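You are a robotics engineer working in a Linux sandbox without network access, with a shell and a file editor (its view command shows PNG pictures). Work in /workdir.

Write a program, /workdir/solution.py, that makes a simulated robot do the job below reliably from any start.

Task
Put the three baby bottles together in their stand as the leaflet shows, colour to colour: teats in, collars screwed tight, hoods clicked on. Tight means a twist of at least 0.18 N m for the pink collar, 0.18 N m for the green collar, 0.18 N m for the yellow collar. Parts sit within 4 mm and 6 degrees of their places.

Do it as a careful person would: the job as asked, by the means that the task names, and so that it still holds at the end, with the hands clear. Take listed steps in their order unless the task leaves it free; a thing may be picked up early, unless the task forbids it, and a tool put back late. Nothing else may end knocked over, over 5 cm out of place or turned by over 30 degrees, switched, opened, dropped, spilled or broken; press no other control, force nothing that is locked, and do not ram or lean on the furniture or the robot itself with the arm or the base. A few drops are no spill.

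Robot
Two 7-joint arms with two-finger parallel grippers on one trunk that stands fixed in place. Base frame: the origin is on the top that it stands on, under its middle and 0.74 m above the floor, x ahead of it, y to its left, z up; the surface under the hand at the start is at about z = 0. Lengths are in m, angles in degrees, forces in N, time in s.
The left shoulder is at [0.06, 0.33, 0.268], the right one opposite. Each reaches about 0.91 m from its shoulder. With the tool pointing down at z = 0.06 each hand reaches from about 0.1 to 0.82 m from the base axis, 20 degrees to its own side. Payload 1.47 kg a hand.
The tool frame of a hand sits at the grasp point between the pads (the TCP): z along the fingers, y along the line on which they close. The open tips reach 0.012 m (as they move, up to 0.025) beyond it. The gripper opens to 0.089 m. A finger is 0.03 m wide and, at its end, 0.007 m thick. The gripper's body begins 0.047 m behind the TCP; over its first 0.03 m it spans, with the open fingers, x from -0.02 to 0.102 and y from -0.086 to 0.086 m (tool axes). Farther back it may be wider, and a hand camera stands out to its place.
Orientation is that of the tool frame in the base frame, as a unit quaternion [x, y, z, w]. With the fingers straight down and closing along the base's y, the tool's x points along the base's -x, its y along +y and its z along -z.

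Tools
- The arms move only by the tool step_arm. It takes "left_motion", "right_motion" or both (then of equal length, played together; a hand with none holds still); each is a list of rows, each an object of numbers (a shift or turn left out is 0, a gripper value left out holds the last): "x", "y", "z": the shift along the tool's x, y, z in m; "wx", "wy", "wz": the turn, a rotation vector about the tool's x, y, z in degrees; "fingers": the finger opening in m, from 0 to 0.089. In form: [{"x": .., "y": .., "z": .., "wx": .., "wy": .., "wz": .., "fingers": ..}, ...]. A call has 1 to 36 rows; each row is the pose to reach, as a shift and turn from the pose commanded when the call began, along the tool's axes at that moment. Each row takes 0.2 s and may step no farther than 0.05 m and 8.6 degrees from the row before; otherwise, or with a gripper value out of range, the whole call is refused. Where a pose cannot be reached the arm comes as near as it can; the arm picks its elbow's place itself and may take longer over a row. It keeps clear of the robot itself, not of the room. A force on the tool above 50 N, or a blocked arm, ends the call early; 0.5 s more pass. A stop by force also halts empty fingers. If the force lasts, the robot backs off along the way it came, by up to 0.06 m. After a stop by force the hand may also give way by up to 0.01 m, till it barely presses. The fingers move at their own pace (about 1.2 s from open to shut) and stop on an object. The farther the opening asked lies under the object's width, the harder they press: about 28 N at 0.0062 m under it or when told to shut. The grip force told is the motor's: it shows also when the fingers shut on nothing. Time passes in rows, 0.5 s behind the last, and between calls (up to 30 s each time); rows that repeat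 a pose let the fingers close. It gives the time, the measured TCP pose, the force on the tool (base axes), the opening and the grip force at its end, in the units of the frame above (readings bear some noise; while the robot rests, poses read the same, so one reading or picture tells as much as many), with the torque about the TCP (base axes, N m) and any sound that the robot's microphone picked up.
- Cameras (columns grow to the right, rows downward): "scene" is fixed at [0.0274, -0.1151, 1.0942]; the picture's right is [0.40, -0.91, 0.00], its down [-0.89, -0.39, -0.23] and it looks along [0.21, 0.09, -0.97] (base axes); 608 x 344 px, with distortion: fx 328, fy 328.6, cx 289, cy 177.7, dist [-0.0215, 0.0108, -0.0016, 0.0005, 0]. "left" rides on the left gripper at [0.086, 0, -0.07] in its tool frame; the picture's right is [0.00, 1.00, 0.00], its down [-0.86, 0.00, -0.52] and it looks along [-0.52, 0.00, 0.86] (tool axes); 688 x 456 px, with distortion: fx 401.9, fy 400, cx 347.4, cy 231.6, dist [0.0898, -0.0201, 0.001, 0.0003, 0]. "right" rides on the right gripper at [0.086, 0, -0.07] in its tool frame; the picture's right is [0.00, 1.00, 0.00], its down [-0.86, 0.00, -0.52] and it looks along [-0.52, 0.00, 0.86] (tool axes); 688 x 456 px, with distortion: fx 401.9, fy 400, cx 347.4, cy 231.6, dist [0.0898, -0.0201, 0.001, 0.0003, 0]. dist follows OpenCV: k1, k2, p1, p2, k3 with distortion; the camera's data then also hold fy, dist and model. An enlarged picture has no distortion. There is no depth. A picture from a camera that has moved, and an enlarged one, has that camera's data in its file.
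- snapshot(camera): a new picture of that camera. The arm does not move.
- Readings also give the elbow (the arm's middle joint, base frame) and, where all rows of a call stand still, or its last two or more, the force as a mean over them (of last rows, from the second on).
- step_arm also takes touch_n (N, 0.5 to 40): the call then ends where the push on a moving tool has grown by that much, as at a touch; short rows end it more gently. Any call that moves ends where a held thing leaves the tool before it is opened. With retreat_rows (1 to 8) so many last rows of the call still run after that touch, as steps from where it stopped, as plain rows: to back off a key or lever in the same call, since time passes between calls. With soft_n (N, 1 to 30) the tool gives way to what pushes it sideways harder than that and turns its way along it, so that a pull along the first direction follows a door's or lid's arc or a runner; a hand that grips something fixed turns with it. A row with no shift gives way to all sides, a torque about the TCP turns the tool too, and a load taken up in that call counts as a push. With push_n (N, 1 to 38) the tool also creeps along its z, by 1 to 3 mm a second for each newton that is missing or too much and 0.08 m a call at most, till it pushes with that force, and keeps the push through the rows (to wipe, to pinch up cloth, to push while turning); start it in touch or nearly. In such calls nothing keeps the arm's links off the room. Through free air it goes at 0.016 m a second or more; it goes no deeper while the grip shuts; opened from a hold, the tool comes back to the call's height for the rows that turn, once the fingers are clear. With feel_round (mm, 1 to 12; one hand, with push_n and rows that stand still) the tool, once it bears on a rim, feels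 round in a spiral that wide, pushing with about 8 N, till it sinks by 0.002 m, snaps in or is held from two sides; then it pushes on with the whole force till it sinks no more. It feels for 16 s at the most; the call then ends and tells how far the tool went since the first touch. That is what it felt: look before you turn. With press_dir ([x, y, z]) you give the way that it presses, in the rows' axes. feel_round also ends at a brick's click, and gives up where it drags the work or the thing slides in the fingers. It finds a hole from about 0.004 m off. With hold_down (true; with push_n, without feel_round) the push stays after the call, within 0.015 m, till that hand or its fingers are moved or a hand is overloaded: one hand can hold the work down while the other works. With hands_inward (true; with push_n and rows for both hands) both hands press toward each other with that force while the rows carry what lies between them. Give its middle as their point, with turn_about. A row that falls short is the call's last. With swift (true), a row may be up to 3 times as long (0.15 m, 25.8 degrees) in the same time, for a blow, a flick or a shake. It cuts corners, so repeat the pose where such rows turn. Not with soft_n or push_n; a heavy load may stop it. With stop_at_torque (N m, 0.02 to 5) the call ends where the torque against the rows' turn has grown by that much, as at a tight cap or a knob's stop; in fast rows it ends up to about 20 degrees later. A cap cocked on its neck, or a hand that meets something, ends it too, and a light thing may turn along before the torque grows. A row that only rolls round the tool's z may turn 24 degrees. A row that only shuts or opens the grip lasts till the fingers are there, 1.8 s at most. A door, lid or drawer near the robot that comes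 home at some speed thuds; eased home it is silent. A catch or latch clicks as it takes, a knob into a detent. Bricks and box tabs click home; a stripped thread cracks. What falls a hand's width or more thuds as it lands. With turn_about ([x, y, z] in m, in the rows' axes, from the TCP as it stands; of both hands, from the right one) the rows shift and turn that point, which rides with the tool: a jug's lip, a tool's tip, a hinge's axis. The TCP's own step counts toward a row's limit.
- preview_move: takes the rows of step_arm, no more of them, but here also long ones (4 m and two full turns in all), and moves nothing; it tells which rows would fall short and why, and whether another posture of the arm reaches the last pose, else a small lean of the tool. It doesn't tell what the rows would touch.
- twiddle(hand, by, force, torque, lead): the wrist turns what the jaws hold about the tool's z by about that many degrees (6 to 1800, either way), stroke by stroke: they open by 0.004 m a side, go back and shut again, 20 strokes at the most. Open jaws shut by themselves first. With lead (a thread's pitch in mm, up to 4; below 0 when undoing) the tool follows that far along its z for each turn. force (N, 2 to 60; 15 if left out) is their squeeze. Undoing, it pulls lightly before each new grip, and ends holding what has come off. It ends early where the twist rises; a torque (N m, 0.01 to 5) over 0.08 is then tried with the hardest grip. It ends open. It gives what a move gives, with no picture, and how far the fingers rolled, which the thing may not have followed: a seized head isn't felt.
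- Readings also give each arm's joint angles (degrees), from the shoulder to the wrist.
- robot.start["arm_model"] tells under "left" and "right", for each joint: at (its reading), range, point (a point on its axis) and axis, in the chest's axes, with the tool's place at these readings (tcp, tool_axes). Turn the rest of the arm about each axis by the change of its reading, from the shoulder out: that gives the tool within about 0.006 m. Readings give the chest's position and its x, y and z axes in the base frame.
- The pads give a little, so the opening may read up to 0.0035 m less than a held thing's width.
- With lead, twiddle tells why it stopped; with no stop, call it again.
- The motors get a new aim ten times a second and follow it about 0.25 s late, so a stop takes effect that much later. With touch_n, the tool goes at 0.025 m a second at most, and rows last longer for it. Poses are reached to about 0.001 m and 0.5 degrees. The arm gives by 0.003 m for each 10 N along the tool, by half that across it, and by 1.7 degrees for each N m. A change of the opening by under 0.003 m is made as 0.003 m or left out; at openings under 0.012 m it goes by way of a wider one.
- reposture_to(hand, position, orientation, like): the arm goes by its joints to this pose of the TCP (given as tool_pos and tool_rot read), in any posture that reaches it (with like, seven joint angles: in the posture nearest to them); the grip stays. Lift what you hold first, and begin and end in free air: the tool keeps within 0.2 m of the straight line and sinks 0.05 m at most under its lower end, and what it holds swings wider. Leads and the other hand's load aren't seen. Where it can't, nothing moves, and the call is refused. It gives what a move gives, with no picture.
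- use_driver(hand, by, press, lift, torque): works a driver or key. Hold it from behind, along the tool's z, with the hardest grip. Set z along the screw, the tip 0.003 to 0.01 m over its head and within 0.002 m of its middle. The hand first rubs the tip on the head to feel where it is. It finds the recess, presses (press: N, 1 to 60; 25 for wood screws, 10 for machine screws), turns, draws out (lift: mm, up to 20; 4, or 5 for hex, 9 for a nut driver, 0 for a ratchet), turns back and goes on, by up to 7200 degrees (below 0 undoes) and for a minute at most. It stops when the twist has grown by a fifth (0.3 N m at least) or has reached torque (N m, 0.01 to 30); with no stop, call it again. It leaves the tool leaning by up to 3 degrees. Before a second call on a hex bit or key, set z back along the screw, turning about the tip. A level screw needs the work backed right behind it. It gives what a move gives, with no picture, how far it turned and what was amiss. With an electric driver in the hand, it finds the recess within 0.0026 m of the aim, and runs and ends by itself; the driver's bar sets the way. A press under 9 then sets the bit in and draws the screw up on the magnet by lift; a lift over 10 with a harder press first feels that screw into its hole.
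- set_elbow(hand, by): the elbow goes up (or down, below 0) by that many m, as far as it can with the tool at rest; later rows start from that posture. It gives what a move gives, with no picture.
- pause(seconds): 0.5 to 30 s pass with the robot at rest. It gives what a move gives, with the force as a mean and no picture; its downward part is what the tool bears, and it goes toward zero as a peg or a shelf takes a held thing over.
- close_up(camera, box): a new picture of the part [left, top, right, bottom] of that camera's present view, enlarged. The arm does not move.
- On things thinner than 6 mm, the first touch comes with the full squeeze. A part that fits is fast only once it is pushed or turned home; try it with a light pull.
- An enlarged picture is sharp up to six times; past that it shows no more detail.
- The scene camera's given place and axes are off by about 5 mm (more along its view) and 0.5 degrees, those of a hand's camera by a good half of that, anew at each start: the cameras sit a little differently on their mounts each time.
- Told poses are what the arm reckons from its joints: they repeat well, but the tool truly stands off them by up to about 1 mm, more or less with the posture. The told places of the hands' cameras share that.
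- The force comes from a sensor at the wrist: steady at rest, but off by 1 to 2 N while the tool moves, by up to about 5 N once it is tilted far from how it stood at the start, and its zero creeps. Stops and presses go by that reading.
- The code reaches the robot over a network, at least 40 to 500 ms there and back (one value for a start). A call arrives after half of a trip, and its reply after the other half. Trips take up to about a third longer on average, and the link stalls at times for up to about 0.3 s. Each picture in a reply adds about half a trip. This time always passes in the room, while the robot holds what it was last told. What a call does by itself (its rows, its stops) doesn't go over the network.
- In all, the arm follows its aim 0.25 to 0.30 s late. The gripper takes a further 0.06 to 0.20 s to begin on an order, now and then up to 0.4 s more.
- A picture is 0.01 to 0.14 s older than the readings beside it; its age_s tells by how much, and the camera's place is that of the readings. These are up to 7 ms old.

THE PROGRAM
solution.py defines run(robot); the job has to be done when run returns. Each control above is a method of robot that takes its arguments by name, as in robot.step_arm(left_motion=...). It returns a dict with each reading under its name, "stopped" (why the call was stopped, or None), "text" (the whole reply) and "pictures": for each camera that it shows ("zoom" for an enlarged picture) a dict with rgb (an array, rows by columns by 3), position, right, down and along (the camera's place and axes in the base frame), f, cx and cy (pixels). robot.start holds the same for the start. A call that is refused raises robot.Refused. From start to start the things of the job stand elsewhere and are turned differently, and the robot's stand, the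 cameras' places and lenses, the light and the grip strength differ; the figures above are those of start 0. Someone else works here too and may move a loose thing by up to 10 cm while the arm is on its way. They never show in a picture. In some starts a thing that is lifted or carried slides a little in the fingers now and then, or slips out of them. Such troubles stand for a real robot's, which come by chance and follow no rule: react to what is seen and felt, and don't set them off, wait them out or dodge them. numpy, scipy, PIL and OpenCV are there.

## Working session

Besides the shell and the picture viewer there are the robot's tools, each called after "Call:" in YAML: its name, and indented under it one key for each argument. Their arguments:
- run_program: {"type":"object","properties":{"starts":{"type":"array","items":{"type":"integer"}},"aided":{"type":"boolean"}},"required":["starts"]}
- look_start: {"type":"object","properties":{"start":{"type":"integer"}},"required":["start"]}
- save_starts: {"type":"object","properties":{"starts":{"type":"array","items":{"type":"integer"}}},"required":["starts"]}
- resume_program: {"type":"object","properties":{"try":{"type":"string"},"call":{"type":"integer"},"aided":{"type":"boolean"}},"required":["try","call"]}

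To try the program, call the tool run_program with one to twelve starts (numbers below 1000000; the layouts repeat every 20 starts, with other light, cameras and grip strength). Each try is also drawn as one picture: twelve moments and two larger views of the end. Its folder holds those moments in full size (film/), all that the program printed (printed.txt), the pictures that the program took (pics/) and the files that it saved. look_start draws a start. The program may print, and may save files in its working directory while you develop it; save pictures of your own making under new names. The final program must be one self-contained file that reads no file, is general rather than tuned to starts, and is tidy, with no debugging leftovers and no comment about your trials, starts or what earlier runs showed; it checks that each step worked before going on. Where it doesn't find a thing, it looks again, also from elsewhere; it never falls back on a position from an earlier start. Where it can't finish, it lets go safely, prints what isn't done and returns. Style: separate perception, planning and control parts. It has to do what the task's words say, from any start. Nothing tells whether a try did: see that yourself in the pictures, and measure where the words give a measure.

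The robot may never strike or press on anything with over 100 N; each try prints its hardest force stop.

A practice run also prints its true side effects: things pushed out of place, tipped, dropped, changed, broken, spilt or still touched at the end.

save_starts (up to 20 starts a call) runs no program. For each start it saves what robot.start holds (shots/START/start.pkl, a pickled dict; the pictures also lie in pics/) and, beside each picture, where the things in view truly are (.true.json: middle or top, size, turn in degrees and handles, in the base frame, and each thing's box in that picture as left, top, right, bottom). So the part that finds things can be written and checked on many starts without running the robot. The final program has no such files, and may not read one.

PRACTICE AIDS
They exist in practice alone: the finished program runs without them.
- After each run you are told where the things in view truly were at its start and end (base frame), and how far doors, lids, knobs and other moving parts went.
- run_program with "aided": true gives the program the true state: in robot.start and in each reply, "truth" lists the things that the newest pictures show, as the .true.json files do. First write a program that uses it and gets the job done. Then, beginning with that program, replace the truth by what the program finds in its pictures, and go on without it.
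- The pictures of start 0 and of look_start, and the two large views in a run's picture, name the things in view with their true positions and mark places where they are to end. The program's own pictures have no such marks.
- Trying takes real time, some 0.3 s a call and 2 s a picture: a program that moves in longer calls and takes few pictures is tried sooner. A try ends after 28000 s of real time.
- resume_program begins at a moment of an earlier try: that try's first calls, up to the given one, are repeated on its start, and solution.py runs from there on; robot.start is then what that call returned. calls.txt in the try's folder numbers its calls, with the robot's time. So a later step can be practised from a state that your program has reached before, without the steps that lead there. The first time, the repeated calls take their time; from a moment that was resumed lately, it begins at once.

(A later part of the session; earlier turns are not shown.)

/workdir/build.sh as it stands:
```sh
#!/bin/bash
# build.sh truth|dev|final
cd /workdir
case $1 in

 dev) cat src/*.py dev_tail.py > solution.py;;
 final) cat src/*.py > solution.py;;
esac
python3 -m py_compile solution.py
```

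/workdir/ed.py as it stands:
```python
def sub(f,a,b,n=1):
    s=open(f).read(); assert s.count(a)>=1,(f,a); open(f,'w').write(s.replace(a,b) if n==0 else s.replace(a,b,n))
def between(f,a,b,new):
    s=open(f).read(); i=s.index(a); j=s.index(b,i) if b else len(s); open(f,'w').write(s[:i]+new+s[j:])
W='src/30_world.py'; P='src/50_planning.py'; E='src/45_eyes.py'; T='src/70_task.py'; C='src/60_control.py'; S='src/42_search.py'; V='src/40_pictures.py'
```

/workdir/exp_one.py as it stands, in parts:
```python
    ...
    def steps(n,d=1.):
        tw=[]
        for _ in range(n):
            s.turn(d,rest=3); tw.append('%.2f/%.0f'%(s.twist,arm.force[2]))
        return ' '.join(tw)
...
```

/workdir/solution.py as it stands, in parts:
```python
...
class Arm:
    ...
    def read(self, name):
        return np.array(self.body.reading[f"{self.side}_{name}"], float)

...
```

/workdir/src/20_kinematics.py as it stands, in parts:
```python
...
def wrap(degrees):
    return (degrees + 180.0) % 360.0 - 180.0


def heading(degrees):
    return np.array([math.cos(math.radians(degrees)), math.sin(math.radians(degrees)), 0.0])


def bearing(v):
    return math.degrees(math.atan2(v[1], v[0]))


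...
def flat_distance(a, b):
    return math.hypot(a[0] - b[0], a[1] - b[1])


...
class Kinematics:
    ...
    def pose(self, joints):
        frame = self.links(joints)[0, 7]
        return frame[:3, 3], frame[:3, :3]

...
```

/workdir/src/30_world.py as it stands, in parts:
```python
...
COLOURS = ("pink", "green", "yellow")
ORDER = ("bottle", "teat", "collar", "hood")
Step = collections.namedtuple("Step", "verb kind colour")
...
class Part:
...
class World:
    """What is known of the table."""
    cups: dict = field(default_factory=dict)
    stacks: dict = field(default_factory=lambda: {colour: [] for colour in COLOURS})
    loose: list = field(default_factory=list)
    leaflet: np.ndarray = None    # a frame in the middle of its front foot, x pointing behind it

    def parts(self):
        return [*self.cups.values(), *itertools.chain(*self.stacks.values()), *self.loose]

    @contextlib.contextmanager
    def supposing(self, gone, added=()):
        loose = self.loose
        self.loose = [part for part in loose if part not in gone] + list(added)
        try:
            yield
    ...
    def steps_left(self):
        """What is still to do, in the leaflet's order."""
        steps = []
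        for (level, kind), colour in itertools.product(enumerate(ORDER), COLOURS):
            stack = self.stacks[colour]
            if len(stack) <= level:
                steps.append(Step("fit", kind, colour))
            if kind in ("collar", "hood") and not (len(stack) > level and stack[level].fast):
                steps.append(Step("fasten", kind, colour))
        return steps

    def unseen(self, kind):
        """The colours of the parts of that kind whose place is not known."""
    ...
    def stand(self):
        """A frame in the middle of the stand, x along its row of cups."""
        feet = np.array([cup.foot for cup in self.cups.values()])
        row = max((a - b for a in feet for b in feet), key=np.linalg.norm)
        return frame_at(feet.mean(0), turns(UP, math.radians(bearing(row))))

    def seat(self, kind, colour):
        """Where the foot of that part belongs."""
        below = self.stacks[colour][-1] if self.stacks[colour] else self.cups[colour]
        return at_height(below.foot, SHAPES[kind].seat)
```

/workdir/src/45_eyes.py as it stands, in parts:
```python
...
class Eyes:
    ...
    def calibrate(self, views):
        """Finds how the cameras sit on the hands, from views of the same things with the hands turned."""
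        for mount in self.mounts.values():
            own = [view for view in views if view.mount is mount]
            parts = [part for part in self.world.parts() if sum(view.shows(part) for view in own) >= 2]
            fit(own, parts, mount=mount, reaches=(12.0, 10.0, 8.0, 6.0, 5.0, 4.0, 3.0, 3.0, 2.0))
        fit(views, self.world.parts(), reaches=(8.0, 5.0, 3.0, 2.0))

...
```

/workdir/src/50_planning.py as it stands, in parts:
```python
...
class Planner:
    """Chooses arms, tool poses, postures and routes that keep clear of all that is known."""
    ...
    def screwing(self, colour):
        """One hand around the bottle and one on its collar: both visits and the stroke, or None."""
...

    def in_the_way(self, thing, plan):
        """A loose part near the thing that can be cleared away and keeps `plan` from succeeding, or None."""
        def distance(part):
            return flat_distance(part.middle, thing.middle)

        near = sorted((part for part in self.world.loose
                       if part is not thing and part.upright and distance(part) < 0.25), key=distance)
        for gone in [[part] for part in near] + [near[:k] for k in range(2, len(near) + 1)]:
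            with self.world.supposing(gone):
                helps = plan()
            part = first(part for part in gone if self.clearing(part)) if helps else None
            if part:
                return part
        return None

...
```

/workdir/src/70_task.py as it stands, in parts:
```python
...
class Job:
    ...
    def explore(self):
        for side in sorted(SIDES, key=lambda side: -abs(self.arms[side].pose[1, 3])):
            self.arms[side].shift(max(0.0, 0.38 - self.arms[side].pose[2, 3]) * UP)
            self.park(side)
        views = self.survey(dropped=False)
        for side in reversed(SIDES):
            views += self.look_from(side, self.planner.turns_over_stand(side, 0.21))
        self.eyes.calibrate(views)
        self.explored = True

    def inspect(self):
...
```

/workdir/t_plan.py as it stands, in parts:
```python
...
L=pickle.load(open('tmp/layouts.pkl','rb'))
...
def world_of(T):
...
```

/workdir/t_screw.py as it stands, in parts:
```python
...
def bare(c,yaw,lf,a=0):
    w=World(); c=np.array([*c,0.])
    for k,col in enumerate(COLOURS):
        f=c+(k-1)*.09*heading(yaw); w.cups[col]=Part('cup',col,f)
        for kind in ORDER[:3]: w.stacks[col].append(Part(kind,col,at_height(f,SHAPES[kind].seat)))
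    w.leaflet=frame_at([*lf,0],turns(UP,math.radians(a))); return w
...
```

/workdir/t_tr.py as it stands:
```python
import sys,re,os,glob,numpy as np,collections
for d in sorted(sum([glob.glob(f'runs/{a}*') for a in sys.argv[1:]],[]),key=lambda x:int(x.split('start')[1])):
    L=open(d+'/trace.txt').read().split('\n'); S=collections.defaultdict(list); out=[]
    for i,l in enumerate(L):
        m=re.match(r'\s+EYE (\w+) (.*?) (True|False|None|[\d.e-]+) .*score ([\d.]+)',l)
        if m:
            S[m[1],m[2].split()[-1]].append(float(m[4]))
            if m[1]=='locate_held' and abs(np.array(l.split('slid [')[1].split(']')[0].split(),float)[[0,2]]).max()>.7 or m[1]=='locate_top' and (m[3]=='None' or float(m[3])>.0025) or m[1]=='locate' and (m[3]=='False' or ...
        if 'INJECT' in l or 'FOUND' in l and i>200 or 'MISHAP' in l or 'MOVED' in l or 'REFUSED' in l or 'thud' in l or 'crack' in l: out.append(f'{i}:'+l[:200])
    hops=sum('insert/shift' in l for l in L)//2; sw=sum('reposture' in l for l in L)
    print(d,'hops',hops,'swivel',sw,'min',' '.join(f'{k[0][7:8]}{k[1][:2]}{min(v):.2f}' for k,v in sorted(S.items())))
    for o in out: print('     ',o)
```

```bash
cd /workdir; ./build.sh final; sed 's/np.float64//g' runs/046_start1000/printed.txt | cut -c1-330
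```

```text
start [('baby b', -139.0, [0.384, 0.049, 0.064], 0), ('collar', -62.0, [0.384, 0.049, 0.122], 0), ('e stan', -91.0, [0.382, -0.042, 0.02], 0)]
  pressed [-0.59 -0.82  9.58] 0.1331
0 turned 78 tw 0.02 F [-0.4 -0.3  9.5] [('baby b', -140.0, [0.384, 0.049, 0.064], 0), ('collar', -140.0, [0.384, 0.049, 0.121], 0), ('e stan', -91.0, [0.382, -0.042, 0.02], 0)]
  pressed [-0.33 -0.58  8.96] 0.1333
1 turned 156 tw 0.02 F [-0.1 -1.3  9.3] [('baby b', -141.0, [0.384, 0.049, 0.064], 0), ('collar', 142.0, [0.384, 0.049, 0.12], 0), ('e stan', -91.0, [0.382, -0.042, 0.02], 0)]
  pressed [-0.66 -0.62  9.36] 0.133
2 turned 233 tw 0.01 F [ 0.2 -1.   9.6] [('baby b', -143.0, [0.384, 0.049, 0.064], 0), ('collar', 64.0, [0.384, 0.049, 0.12], 0), ('e stan', -91.0, [0.382, -0.042, 0.02], 0)]
  pressed [-1.18 -1.37  9.61] 0.1336
3 turned 311 tw 0.02 F [-0.4 -1.8  9.7] [('baby b', -144.0, [0.384, 0.049, 0.064], 0), ('collar', -14.0, [0.384, 0.049, 0.119], 0), ('e stan', -91.0, [0.382, -0.042, 0.02], 0)]
  pressed [-1.46 -1.3  10.71] 0.1336
4 turned 389 tw 0.03 F [-0.5 -1.6  9. ] [('baby b', -145.0, [0.384, 0.049, 0.064], 0), ('collar', -91.0, [0.384, 0.049, 0.118], 0), ('e stan', -91.0, [0.382, -0.042, 0.02], 0)]
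  pressed [-0.91 -1.36  8.69] 0.1332
5 turned 467 tw 0.03 F [ 0.1 -2.   9.9] [('baby b', -147.0, [0.384, 0.049, 0.064], 0), ('collar', -169.0, [0.384, 0.049, 0.118], 0), ('e stan', -91.0, [0.382, -0.042, 0.02], 0)]
  pressed [-0.75 -1.    9.16] 0.1334
6 turned 545 tw 0.02 F [-0.3 -2.3  9.4] [('baby b', -148.0, [0.384, 0.049, 0.064], 0), ('collar', 113.0, [0.384, 0.049, 0.117], 0), ('e stan', -91.0, [0.382, -0.042, 0.02], 0)]
  pressed [-1.35 -1.76 10.35] 0.1333
7 turned 623 tw 0.03 F [-0.1 -1.8  7.3] [('baby b', 171.0, [0.384, 0.049, 0.064], 0), ('collar', 34.0, [0.384, 0.049, 0.117], 0), ('e stan', -91.0, [0.382, -0.042, 0.02], 0)]
  pressed [-0.03 -0.2   8.95] 0.1333
8 turned 701 tw 0.02 F [ 0.6 -0.9  7.6] [('baby b', 152.0, [0.383, 0.049, 0.063], 0), ('collar', -44.0, [0.383, 0.049, 0.116], 0), ('e stan', -91.0, [0.382, -0.042, 0.02], 0)]
  pressed [-1.48 -2.16  8.01] 0.1332
9 turned 779 tw 0.04 F [-0.6 -2.5  7.9] [('baby b', 76.0, [0.384, 0.049, 0.064], 0), ('collar', -121.0, [0.384, 0.049, 0.116], 0), ('e stan', -91.0, [0.382, -0.041, 0.02], 0)]
  pressed [-1.12 -1.77  9.02] 0.1325
10 turned 794 tw -0.01 F [-0.3 -0.7  2.3] [('baby b', 60.0, [0.384, 0.05, 0.064], 0), ('collar', -136.0, [0.384, 0.05, 0.117], 0), ('e stan', -91.0, [0.382, -0.041, 0.02], 0)]
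  pressed [-1.07 -1.44 10.28] 0.1319
push 10 0.01/10 0.00/11 -0.01/10 0.00/10 0.00/10 -0.01/9 -0.01/8 0.00/8 [('baby b', 54.0, [0.384, 0.049, 0.064], 0), ('collar', -143.0, [0.384, 0.049, 0.116], 0), ('e stan', -91.0, [0.382, -0.041, 0.02], 0)]
  pressed [-0.72 -0.91 16.72] 0.1311
push 15 0.00/17 -0.02/15 -0.01/15 0.00/15 -0.01/14 -0.01/14 -0.01/14 0.01/14 [('baby b', 47.0, [0.383, 0.049, 0.064], 0), ('collar', -149.0, [0.383, 0.049, 0.116], 0), ('e stan', -91.0, [0.382, -0.041, 0.02], 0)]
opening 0.0424 [-0.39 -0.2   1.36]
  pressed [-1.48 -0.38 20.33] 0.1415
ledge 20 -0.01/20 0.00/20 -0.01/20 0.00/20 0.00/20 0.02/20 0.01/20 -0.01/20 0.01/20 0.00/20 [('baby b', 39.0, [0.384, 0.049, 0.063], 0), ('collar', -158.0, [0.384, 0.049, 0.116], 0), ('e stan', -91.0, [0.382, -0.041, 0.02], 0)]
[ 0.8  0.5 15.1]
opening 0.0413 [-0.44  0.    0.41]
  pressed [-0.66  0.05 28.15] 0.1415
ledge 28 0.03/28 0.04/28 0.05/28 0.03/28 0.03/28 0.06/31 0.02/29 0.03/29 0.02/29 -0.01/28 [('baby b', 28.0, [0.384, 0.049, 0.064], 0), ('collar', -169.0, [0.384, 0.049, 0.116], 0), ('e stan', -91.0, [0.382, -0.041, 0.02], 0)]
[-0.4  0.1  0.1]
opening 0.0419 [-0.48  0.04  0.46]
  pressed [-1.12 -3.16 37.48] 0.1416
ledge 35 0.06/38 -0.02/37 -0.01/3 -0.02/3 -0.01/3 0.00/3 -0.01/3 -0.01/3 0.00/4 0.00/4 [('baby b', 18.0, [0.384, 0.05, 0.064], 0), ('collar', -179.0, [0.384, 0.051, 0.116], 0), ('e stan', -91.0, [0.382, -0.041, 0.02], 0)]
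[-1.   0.1  1.9]
end [('baby b', 18.0, [0.384, 0.05, 0.064], 0), ('collar', -179.0, [0.384, 0.05, 0.117], 0), ('e stan', -91.0, [0.382, -0.041, 0.02], 0)]
[]
```

```bash
cd /workdir; python3 - <<'EOF'
from ed import *
sub(W,'''    leaflet: np.ndarray = None    # a frame in the middle of its front foot, x pointing behind it
''','''    leaflet: np.ndarray = None    # a frame in the middle of its front foot, x pointing behind it
    early: tuple = ()             # the bottles that have to be screwed tight before their neighbours are set in
''')
sub(W,'''        """What is still to do, in the leaflet's order."""''','''        """What is still to do, in the leaflet's order but for the early bottles."""''')
sub(W,'''                steps.append(Step("fasten", kind, colour))
        return steps
''','''                steps.append(Step("fasten", kind, colour))
        ahead = [step for colour in self.early for step in steps if step.colour == colour and step.kind != "hood"]
        return ahead + [step for step in steps if step not in ahead]
''')
sub(P,'''    def in_the_way(self''','''    def can_screw(self, colour, present):
        """Whether both hands get at that bottle on a bare table while the bottles `present` are in the stand."""
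        sketch = copy.copy(self)
        sketch.world = World(cups=self.world.cups, leaflet=self.world.leaflet)
        for other, kind in itertools.product(present, ORDER[:3]):
            sketch.world.stacks[other].append(Part(kind, other, sketch.world.seat(kind, other)))
        return sketch.screwing(colour) is not None

    def early_bottles(self):
        """The fewest bottles to screw tight ahead of the others so that both hands get at every one."""
        can_screw = functools.cache(self.can_screw)
        for count in range(len(COLOURS)):
            for early in itertools.permutations(COLOURS, count):
                present = {colour: early[:k + 1] for k, colour in enumerate(early)}
                if all(can_screw(colour, present.get(colour, COLOURS)) for colour in COLOURS):
                    return early
        return ()

    def in_the_way(self''')
sub(T,'''        self.eyes.calibrate(views)
''','''        self.eyes.calibrate(views)
        self.world.early = self.planner.early_bottles()
''')
EOF
cat > t_early.py <<'EOF'
from t_screw import *
seed=int(sys.argv[1]); rng=np.random.default_rng(seed)
if seed==0:
    for s in range(20):
        w=world_of(L[s]); P=Planner(st,w); t0=time.time(); print(s,P.early_bottles(),'%.0fs'%(time.time()-t0),flush=True)
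n=0
while n<int(sys.argv[2]):
    c=np.array([rng.uniform(.21,.49),rng.uniform(-.33,.33)]); yaw=rng.uniform(0,360); a=rng.uniform(-9,9)
    lf=np.array([rng.uniform(.59,.75),rng.uniform(-.2,.2)])-.0965*heading(a)[:2]
    ends=np.array([c+(k*.135*heading(yaw)+j*.042*heading(yaw+90))[:2] for k in(-1,0,1) for j in(-1,1)])
    if ends[:,0].max()>lf[0]-.035 or ends[:,0].min()<.08 or min(flat_distance(e,(.06,s*.33)) for e in ends for s in(-1,1))<.17: continue
    n+=1; w=bare(c,yaw,lf,a); P=Planner(st,w); t0=time.time()
    bad=[k for k in COLOURS if not P.can_screw(k,COLOURS)]
    if bad: print(n,c,'%.0f'%yaw,lf,'%.0f'%a,bad,'->',P.early_bottles(),'%.0fs'%(time.time()-t0),flush=True)
print('done',n)
EOF
export OMP_NUM_THREADS=1 OPENBLAS_NUM_THREADS=1; (timeout 570 python3 t_early.py 0 40 > tmp/e0.txt 2>&1 &) ; timeout 570 python3 t_early.py 1 60 > tmp/e1.txt 2>&1; sleep 3; cat tmp/e0.txt tmp/e1.txt
```

```text
0 () 11s
1 () 9s
2 () 10s
3 () 6s
4 () 7s
5 () 9s
6 () 7s
7 () 9s
8 () 11s
9 () 11s
10 () 9s
11 () 11s
12 () 8s
13 () 7s
14 () 10s
15 () 7s
16 () 8s
17 () 8s
18 () 9s
19 () 5s
3 [ 0.45  -0.308] 263 [0.632 0.026] -6 ['yellow'] -> ('yellow',) 24s
8 [0.326 0.155] 256 [0.513 0.079] 8 ['green'] -> ('green',) 18s
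10 [0.435 0.28 ] 96 [0.564 0.171] 1 ['green', 'yellow'] -> ('yellow', 'green') 34s
15 [0.347 0.314] 279 [0.537 0.151] -3 ['pink', 'green'] -> ('pink', 'green') 17s
16 [0.456 0.206] 240 [0.643 0.085] 8 ['pink'] -> ('pink',) 20s
25 [0.418 0.232] 50 [0.625 0.187] 4 ['yellow'] -> ('yellow',) 26s
1 [0.353 0.297] 52 [ 0.544 -0.044] 8 ['yellow'] -> ('yellow',) 22s
5 [0.442 0.254] 238 [ 0.617 -0.108] -5 ['pink'] -> ('pink',) 15s
8 [0.374 0.224] 262 [ 0.565 -0.049] -2 ['pink', 'green'] -> ('pink', 'green') 18s
14 [0.477 0.196] 242 [ 0.644 -0.201] 6 ['pink'] -> ('pink',) 18s
15 [ 0.291 -0.266] 267 [ 0.591 -0.191] 3 ['green', 'yellow'] -> ('yellow', 'green') 29s
25 [ 0.443 -0.296] 298 [0.642 0.056] 6 ['green', 'yellow'] -> ('yellow', 'green') 35s
38 [0.291 0.306] 95 [0.648 0.099] 4 ['green', 'yellow'] -> ('yellow', 'green') 34s
44 [0.472 0.265] 257 [0.609 0.025] 3 ['pink'] -> ('pink',) 19s
47 [0.453 0.274] 227 [0.612 0.118] 9 ['pink'] -> ('pink',) 18s
48 [ 0.276 -0.307] 277 [ 0.531 -0.149] 8 ['green', 'yellow'] -> ('yellow', 'green') 29s
50 [ 0.423 -0.225] 72 [0.591 0.141] -4 ['pink'] -> ('pink',) 16s
```

```bash
cd /workdir; cat > t_tmp.py <<'EOF'
from t_plan import *
for s in range(20):
    w=world_of(L[s]); out=[]
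    for col in ('green','pink','yellow'):
        w.stacks={c:[] for c in COLOURS}
        for k in ORDER[:3]: w.stacks[col].append(Part(k,col,w.seat(k,col)))
        ww=World(w.cups,w.stacks,[],w.leaflet); P=Planner(st,ww); h,t,k=P.screwing(col)
        back=-h.pose[:3,2]
        a=min(abs(wrap(bearing(back)-bearing(c.foot-w.cups[col].foot))) for n,c in w.cups.items() if n!=col)
        out.append('%s %s off-row %3.0f slope %.0f'%(col[0],h.side[0],a,math.degrees(math.asin(-h.pose[2,2]))))
    print(s,' | '.join(out),flush=True)
EOF
OMP_NUM_THREADS=1 timeout 570 python3 t_tmp.py
```

```text
0 g l off-row  59 slope 10 | p l off-row 121 slope 10 | y l off-row  41 slope 16
1 g l off-row  40 slope 10 | p l off-row 170 slope 10 | y l off-row  40 slope 10
2 g l off-row  77 slope 10 | p r off-row  73 slope 10 | y l off-row  47 slope 16
3 g r off-row  40 slope 16 | p r off-row  40 slope 10 | y r off-row  70 slope 10
4 g l off-row  60 slope 10 | p r off-row  40 slope 10 | y l off-row 130 slope 10
5 g l off-row  58 slope 10 | p l off-row 108 slope 16 | y r off-row  52 slope 10
6 g l off-row  60 slope 10 | p l off-row  50 slope 10 | y l off-row  50 slope 16
7 g l off-row  49 slope 10 | p r off-row  51 slope 10 | y l off-row  59 slope 10
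8 g l off-row  58 slope 10 | p r off-row 178 slope 10 | y l off-row 102 slope 10
9 g l off-row  59 slope 10 | p l off-row  59 slope 10 | y r off-row 131 slope 10
10 g l off-row  44 slope 10 | p l off-row  74 slope 10 | y r off-row  96 slope 10
11 g l off-row  50 slope 10 | p l off-row  40 slope 10 | y l off-row 110 slope 10
12 g r off-row  42 slope 10 | p l off-row 138 slope 10 | y r off-row  42 slope 10
13 g l off-row  45 slope 10 | p l off-row  35 slope 10 | y l off-row 135 slope 10
14 g r off-row  58 slope 10 | p r off-row 142 slope 10 | y l off-row  68 slope 10
15 g l off-row  50 slope 10 | p r off-row  40 slope 10 | y r off-row  60 slope 10
16 g l off-row  53 slope 10 | p r off-row  57 slope 10 | y r off-row  93 slope 10
17 g l off-row  73 slope 10 | p l off-row  63 slope 10 | y l off-row  97 slope 10
18 g r off-row  82 slope 10 | p l off-row  42 slope 10 | y r off-row  72 slope 10
19 g r off-row  50 slope 10 | p l off-row 170 slope 10 | y r off-row  80 slope 16
```

```bash
cd /workdir; cat > exp_early.py <<'EOF'

def _early(self):
    s=1 if self.world.stand()[1,3]>0.05 else -1
    return (max(COLOURS,key=lambda c:s*self.world.cups[c].foot[1]),'green')
Planner.early_bottles=_early
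_turning=Planner.turning
def _t(self,holder,stack):
    w=self.world; col=stack[0].colour
    if col in w.early:
        a=min(abs(wrap(bearing(-holder.pose[:3,2])-bearing(c.foot-w.cups[col].foot))) for n,c in w.cups.items() if n!=col)
        if a>22: return None,0
        print('along',col,holder.side,round(a),'slope %.0f'%math.degrees(math.asin(-holder.pose[2,2])),'%.1f'%holder.cost)
    return _turning(self,holder,stack)
Planner.turning=_t
EOF
cat > t_tmp.py <<'EOF'
from t_plan import *
exec(open('exp_early.py').read())
for s in (0,1,3,7,13,15):
    w=world_of(L[s]); P=Planner(st,w); w.early=P.early_bottles(); w.loose=[]
    for col in w.early:
        for k in ORDER[:3]: w.stacks[col].append(Part(k,col,w.seat(k,col)))
        r=P.screwing(col); print(s,col,r and r[2])
EOF
OMP_NUM_THREADS=1 timeout 570 python3 t_tmp.py; cat src/*.py dev_tail.py exp_early.py > solution.py
```

```text
along yellow left 21 slope 22 1.5
along yellow left 9 slope 22 1.8
along yellow right 1 slope 22 2.0
along yellow left 21 slope 16 2.4
along yellow right 1 slope 16 2.9
0 yellow 100
along green left 21 slope 22 1.6
along green left 19 slope 22 1.9
along green right 1 slope 22 1.9
along green left 21 slope 16 2.5
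along green right 19 slope 16 2.8
along green right 1 slope 16 2.9
0 green 100
along yellow left 20 slope 22 1.5
along yellow left 10 slope 22 1.8
along yellow right 0 slope 22 2.0
along yellow left 20 slope 16 2.4
along yellow left 10 slope 16 2.8
along yellow right 0 slope 16 2.9
1 yellow 100
along green left 20 slope 22 1.5
along green left 10 slope 22 1.9
along green right 0 slope 22 2.0
along green left 20 slope 16 2.4
along green left 10 slope 16 2.8
along green right 0 slope 16 2.9
1 green 100
along pink right 0 slope 22 1.7
along pink left 10 slope 22 2.0
along pink right 0 slope 16 2.6
along pink left 20 slope 16 2.9
3 pink 100
along green right 0 slope 22 1.7
along green left 10 slope 22 1.9
along green left 10 slope 22 2.0
along green right 0 slope 16 2.6
along green left 20 slope 16 2.9
3 green 100
along pink right 1 slope 22 1.7
along pink left 21 slope 22 1.9
along pink left 9 slope 22 2.0
along pink right 1 slope 16 2.6
along pink left 21 slope 16 2.9
along pink left 9 slope 16 3.0
7 pink 100
along green right 1 slope 22 1.7
along green left 21 slope 22 1.9
along green left 9 slope 22 2.0
along green right 1 slope 16 2.6
along green left 21 slope 16 2.8
7 green 100
along pink left 15 slope 22 2.0
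along pink left 15 slope 16 3.0
13 pink 100
13 green None
along pink right 0 slope 22 1.7
along pink left 10 slope 22 1.9
along pink left 10 slope 22 2.0
along pink right 0 slope 16 2.6
along pink left 10 slope 16 2.9
15 pink 100
along green right 0 slope 22 1.7
along green left 10 slope 22 1.9
along green right 0 slope 16 2.6
along green left 20 slope 16 2.9
15 green 100
```

Call:
run_program:
  starts: [61,63,67]
  aided: true

```text
start 61: the program ran to its end; ended at 1064 s after 547 calls; force stops 0; side effects: none; picture: runs/047_start61/film.png
truly, at the start (base frame, m): bottle stand middle [0.413, -0.158, 0.02], turned -90.0 degrees; pink baby bottle middle [0.523, 0.098, 0.056], turned 92.0 degrees; teat middle [0.476, 0.175, 0.019], turned 46.0 degrees; green baby bottle middle [0.217, -0.17, 0.056], turned -134.0 degrees; teat middle [0.18, 0.019, 0.019], turned 102.0 degrees; yellow baby bottle middle [0.39, 0.185, 0.056], turned -127.0 degrees; pink collar middle [0.508, -0.394, 0.009], turned 131.0 degrees; pink hood middle [0.309, -0.135, 0.023], turned 120.0 degrees; green collar middle [0.261, -0.413, 0.009], turned 42.0 degrees; green hood middle [0.521, -0.217, 0.023], turned 4.0 degrees; yellow collar middle [0.492, -0.608, 0.009], turned 142.0 degrees; yellow hood middle [0.403, -0.353, 0.023], turned -104.0 degrees; leaflet middle [0.688, -0.206, 0.133], turned -82.0 degrees
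truly, at the end (base frame, m): bottle stand middle [0.414, -0.158, 0.02], turned -90.0 degrees; pink baby bottle middle [0.414, -0.069, 0.064], turned 72.0 degrees; teat middle [0.414, -0.158, 0.135], turned -23.0 degrees; green baby bottle middle [0.414, -0.158, 0.064], turned -104.0 degrees; teat middle [0.415, -0.248, 0.135], turned 42.0 degrees; yellow baby bottle middle [0.415, -0.248, 0.064], turned -168.0 degrees; teat middle [0.414, -0.068, 0.135], turned 50.0 degrees; pink collar middle [0.414, -0.069, 0.117], turned -22.0 degrees; pink hood middle [0.414, -0.069, 0.141], turned 130.0 degrees; green collar middle [0.414, -0.158, 0.117], turned -59.0 degrees; green hood middle [0.414, -0.158, 0.141], turned 45.0 degrees; yellow collar middle [0.415, -0.248, 0.117], turned -35.0 degrees; yellow hood middle [0.415, -0.248, 0.141], turned -4.0 degrees; leaflet middle [0.688, -0.206, 0.133], turned -82.0 degrees
along yellow left 20 slope 22 1.5
along yellow left 10 slope 22 1.9
along yellow right 0 slope 22 2.0
along yellow left 20 slope 16 2.4
along yellow left 10 slope 16 2.8
along yellow right 0 slope 16 2.9
The yellow collar is tight: 0.45 N m after 578 degrees.
along green left 20 slope 22 1.5
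along green right 0 slope 22 2.0
along green left 20 slope 16 2.4
along green right 10 slope 16 2.9
along green right 0 slope 16 2.9
along green left 10 slope 16 3.3
The green collar is tight: 0.53 N m after 580 degrees.
Trouble: the pink collar is not where it was.
The pink collar is tight: 0.50 N m after 576 degrees.
All three bottles are put together.

start 63: the program ran to its end; ended at 1103 s after 581 calls; force stops 0; side effects: none; picture: runs/047_start63/film.png
truly, at the start (base frame, m): bottle stand middle [0.365, 0.131, 0.02], turned -90.0 degrees; pink baby bottle middle [0.467, 0.199, 0.056], turned -160.0 degrees; teat middle [0.058, 0.227, 0.019], turned 106.0 degrees; green baby bottle middle [0.399, 0.458, 0.056], turned -149.0 degrees; teat middle [0.199, 0.11, 0.019], turned 8.0 degrees; yellow baby bottle middle [0.228, 0.353, 0.056], turned 108.0 degrees; teat middle [0.289, 0.464, 0.019], turned 92.0 degrees; pink collar middle [0.265, 0.245, 0.009], turned -148.0 degrees; pink hood middle [0.114, -0.1, 0.023], turned -153.0 degrees; green collar middle [0.373, -0.165, 0.009], turned -130.0 degrees; green hood middle [0.228, -0.038, 0.023], turned 109.0 degrees; yellow collar middle [0.467, 0.103, 0.009], turned 20.0 degrees; yellow hood middle [0.332, -0.072, 0.023], turned -76.0 degrees; leaflet middle [0.646, 0.077, 0.133], turned -99.0 degrees
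truly, at the end (base frame, m): bottle stand middle [0.368, 0.132, 0.02], turned -90.0 degrees; pink baby bottle middle [0.368, 0.223, 0.064], turned -162.0 degrees; teat middle [0.367, 0.132, 0.135], turned 155.0 degrees; green baby bottle middle [0.368, 0.132, 0.064], turned 135.0 degrees; teat middle [0.368, 0.223, 0.135], turned 57.0 degrees; yellow baby bottle middle [0.368, 0.041, 0.064], turned 35.0 degrees; teat middle [0.368, 0.042, 0.135], turned 20.0 degrees; pink collar middle [0.368, 0.223, 0.117], turned 106.0 degrees; pink hood middle [0.368, 0.223, 0.141], turned -108.0 degrees; green collar middle [0.368, 0.132, 0.117], turned 40.0 degrees; green hood middle [0.368, 0.132, 0.141], turned 139.0 degrees; yellow collar middle [0.368, 0.041, 0.117], turned -169.0 degrees; yellow hood middle [0.368, 0.041, 0.141], turned -59.0 degrees; leaflet middle [0.646, 0.077, 0.133], turned -99.0 degrees
along pink right 10 slope 22 1.8
along pink left 20 slope 22 2.0
along pink right 20 slope 16 2.8
along pink left 20 slope 16 2.9
Trouble: the right wrist has come out flipped over.
along pink left 20 slope 22 2.0
along pink left 20 slope 16 2.9
along pink right 10 slope 22 6.8
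along pink right 20 slope 16 7.8
The pink collar is tight: 0.35 N m after 582 degrees.
along green right 0 slope 22 1.7
along green left 10 slope 22 1.9
along green left 10 slope 22 2.0
along green right 10 slope 16 2.7
along green left 20 slope 16 2.9
along green right 20 slope 16 3.0
The green collar is tight: 0.55 N m after 582 degrees.
The yellow collar is tight: 0.38 N m after 588 degrees.
All three bottles are put together.

start 67: the program ran to its end; ended at 1038 s after 681 calls; force stops 0; side effects: none; picture: runs/047_start67/film.png
truly, at the start (base frame, m): bottle stand middle [0.408, 0.152, 0.02], turned -91.0 degrees; pink baby bottle middle [0.567, 0.386, 0.056], turned -120.0 degrees; teat middle [0.38, 0.39, 0.019], turned -136.0 degrees; green baby bottle middle [0.461, 0.397, 0.056], turned -52.0 degrees; teat middle [0.568, 0.298, 0.019], turned -160.0 degrees; yellow baby bottle middle [0.266, 0.06, 0.056], turned 160.0 degrees; teat middle [0.299, 0.473, 0.019], turned -109.0 degrees; pink collar middle [0.251, -0.044, 0.009], turned 42.0 degrees; pink hood middle [0.315, 0.176, 0.023], turned -21.0 degrees; green collar middle [0.461, -0.078, 0.009], turned -11.0 degrees; green hood middle [0.378, -0.169, 0.023], turned -120.0 degrees; yellow collar middle [0.35, -0.249, 0.009], turned 73.0 degrees; yellow hood middle [0.561, 0.003, 0.023], turned 128.0 degrees; leaflet middle [0.739, 0.094, 0.133], turned -88.0 degrees
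truly, at the end (base frame, m): bottle stand middle [0.403, 0.157, 0.02], turned -88.0 degrees; pink baby bottle middle [0.399, 0.247, 0.064], turned 125.0 degrees; teat middle [0.399, 0.246, 0.135], turned -117.0 degrees; green baby bottle middle [0.402, 0.157, 0.064], turned -93.0 degrees; teat middle [0.402, 0.157, 0.135], turned -160.0 degrees; yellow baby bottle middle [0.407, 0.067, 0.064], turned 166.0 degrees; teat middle [0.407, 0.067, 0.135], turned 178.0 degrees; pink collar middle [0.399, 0.247, 0.117], turned -121.0 degrees; pink hood middle [0.399, 0.247, 0.141], turned 15.0 degrees; green collar middle [0.402, 0.157, 0.117], turned 143.0 degrees; green hood middle [0.402, 0.157, 0.141], turned -104.0 degrees; yellow collar middle [0.407, 0.067, 0.117], turned -124.0 degrees; yellow hood middle [0.407, 0.067, 0.141], turned 117.0 degrees; leaflet middle [0.739, 0.094, 0.133], turned -88.0 degrees
Trouble: the pink bottle does not go into its place.
along pink right 12 slope 22 1.6
along pink right 2 slope 22 1.7
along pink left 15 slope 22 1.9
along pink left 12 slope 22 2.1
along pink right 12 slope 16 2.5
along pink right 2 slope 16 2.6
along pink left 15 slope 16 2.9
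along pink left 12 slope 16 3.0
The pink collar is tight: 0.41 N m after 573 degrees.
along green right 7 slope 22 1.8
along green left 17 slope 22 1.9
along green left 13 slope 22 2.0
along green right 7 slope 16 2.7
along green left 17 slope 16 2.9
along green left 13 slope 16 3.0
The green collar is tight: 0.38 N m after 575 degrees.
The yellow collar is tight: 0.47 N m after 576 degrees.
All three bottles are put together.
```

```bash
cd /workdir; ./build.sh final; python3 t_tr.py 047
```

```text
runs/047_start61 hops 1 swivel 11 min bo0.80 co0.04 ho0.89 te0.85 hbo0.81 hco0.89 hho0.85 hte0.45 tbo0.72 tco0.78 tcu0.86 tho0.79 tte0.87
      449:   MOVED pink collar [0.508, -0.394, 0.009] [0.425, -0.44, 0.009] 124.0 0
      452: locate pink collar False moved 0.0 score 0.04  err [83.9 46. ] z -0.0000/0.000 tilt 0
      453:   MISHAP ('the pink collar is not where it was',)
      487:   FOUND [('pink collar', [0.425, -0.44, -0.0], [-0.0, 0.0, 1.0])] unseen []
runs/047_start63 hops 0 swivel 34 min bo0.82 co0.84 ho0.83 te0.07 hbo0.81 hco0.87 hho0.79 hte0.51 tbo0.67 tco0.80 tcu0.90 tho0.87 tte0.84
      102: locate teat True moved 51.1 score 0.07  err [0.2 0.2] z 0.0000/0.000 tilt 0
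      173:   MISHAP ('the right wrist has come out flipped over',)
      262: locate_held green bottle None slid [-0.9 -0.2 -0.1] ax [ 0.  0. -1.] score 0.94  err [0.2 1.3] z 0.0966/0.096 tilt 0
      357: locate_top green collar 0.002760205458827818  score 0.84  err [0.4 0.5] z 0.1130/0.113 tilt 0
      429: locate_top yellow cup 0.002913698330743064  score 0.94 
runs/047_start67 hops 15 swivel 23 min bo0.70 co0.87 ho0.12 te0.82 hbo0.62 hco0.88 hho0.78 hte0.55 tbo0.65 tco0.80 tcu0.90 tho0.84 tte0.79
      104: locate_top pink cup 0.0040354897069120954  score 0.90 
      136: locate_top pink cup 0.0035940586135832075  score 0.92 
      164:   MISHAP ('the pink bottle does not go into its place',)
      173:   MOVED pink baby bottle [0.252, 0.376, 0.123] [0.253, 0.376, 0.056] -155.0 0
      219:   FOUND [] unseen []
      244: locate_top pink cup 0.005402564922907666  score 0.91 
      402: locate_held green bottle None slid [0.6 1.1 1.1] ax [-0.02 -0.   -1.  ] score 0.92  err [-1.4  0.1] z 0.0965/0.098 tilt 0
      403: locate_top green cup 0.008723273466082844  score 0.91 
      560: locate_held yellow bottle None slid [-1.   1.   0.3] ax [-0.002 -0.    -1.   ] score 0.93  err [-1.   0.3] z 0.0967/0.097 tilt 0
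      561: locate_top yellow cup 0.006831554940349314  score 0.93 
      609:   MOVED green hood [0.378, -0.169, 0.023] [0.328, -0.154, 0.023] -120.0 0
      751: locate green hood True moved 51.4 score 0.12  err [ 0. -1.] z -0.0000/0.000 tilt 0
```

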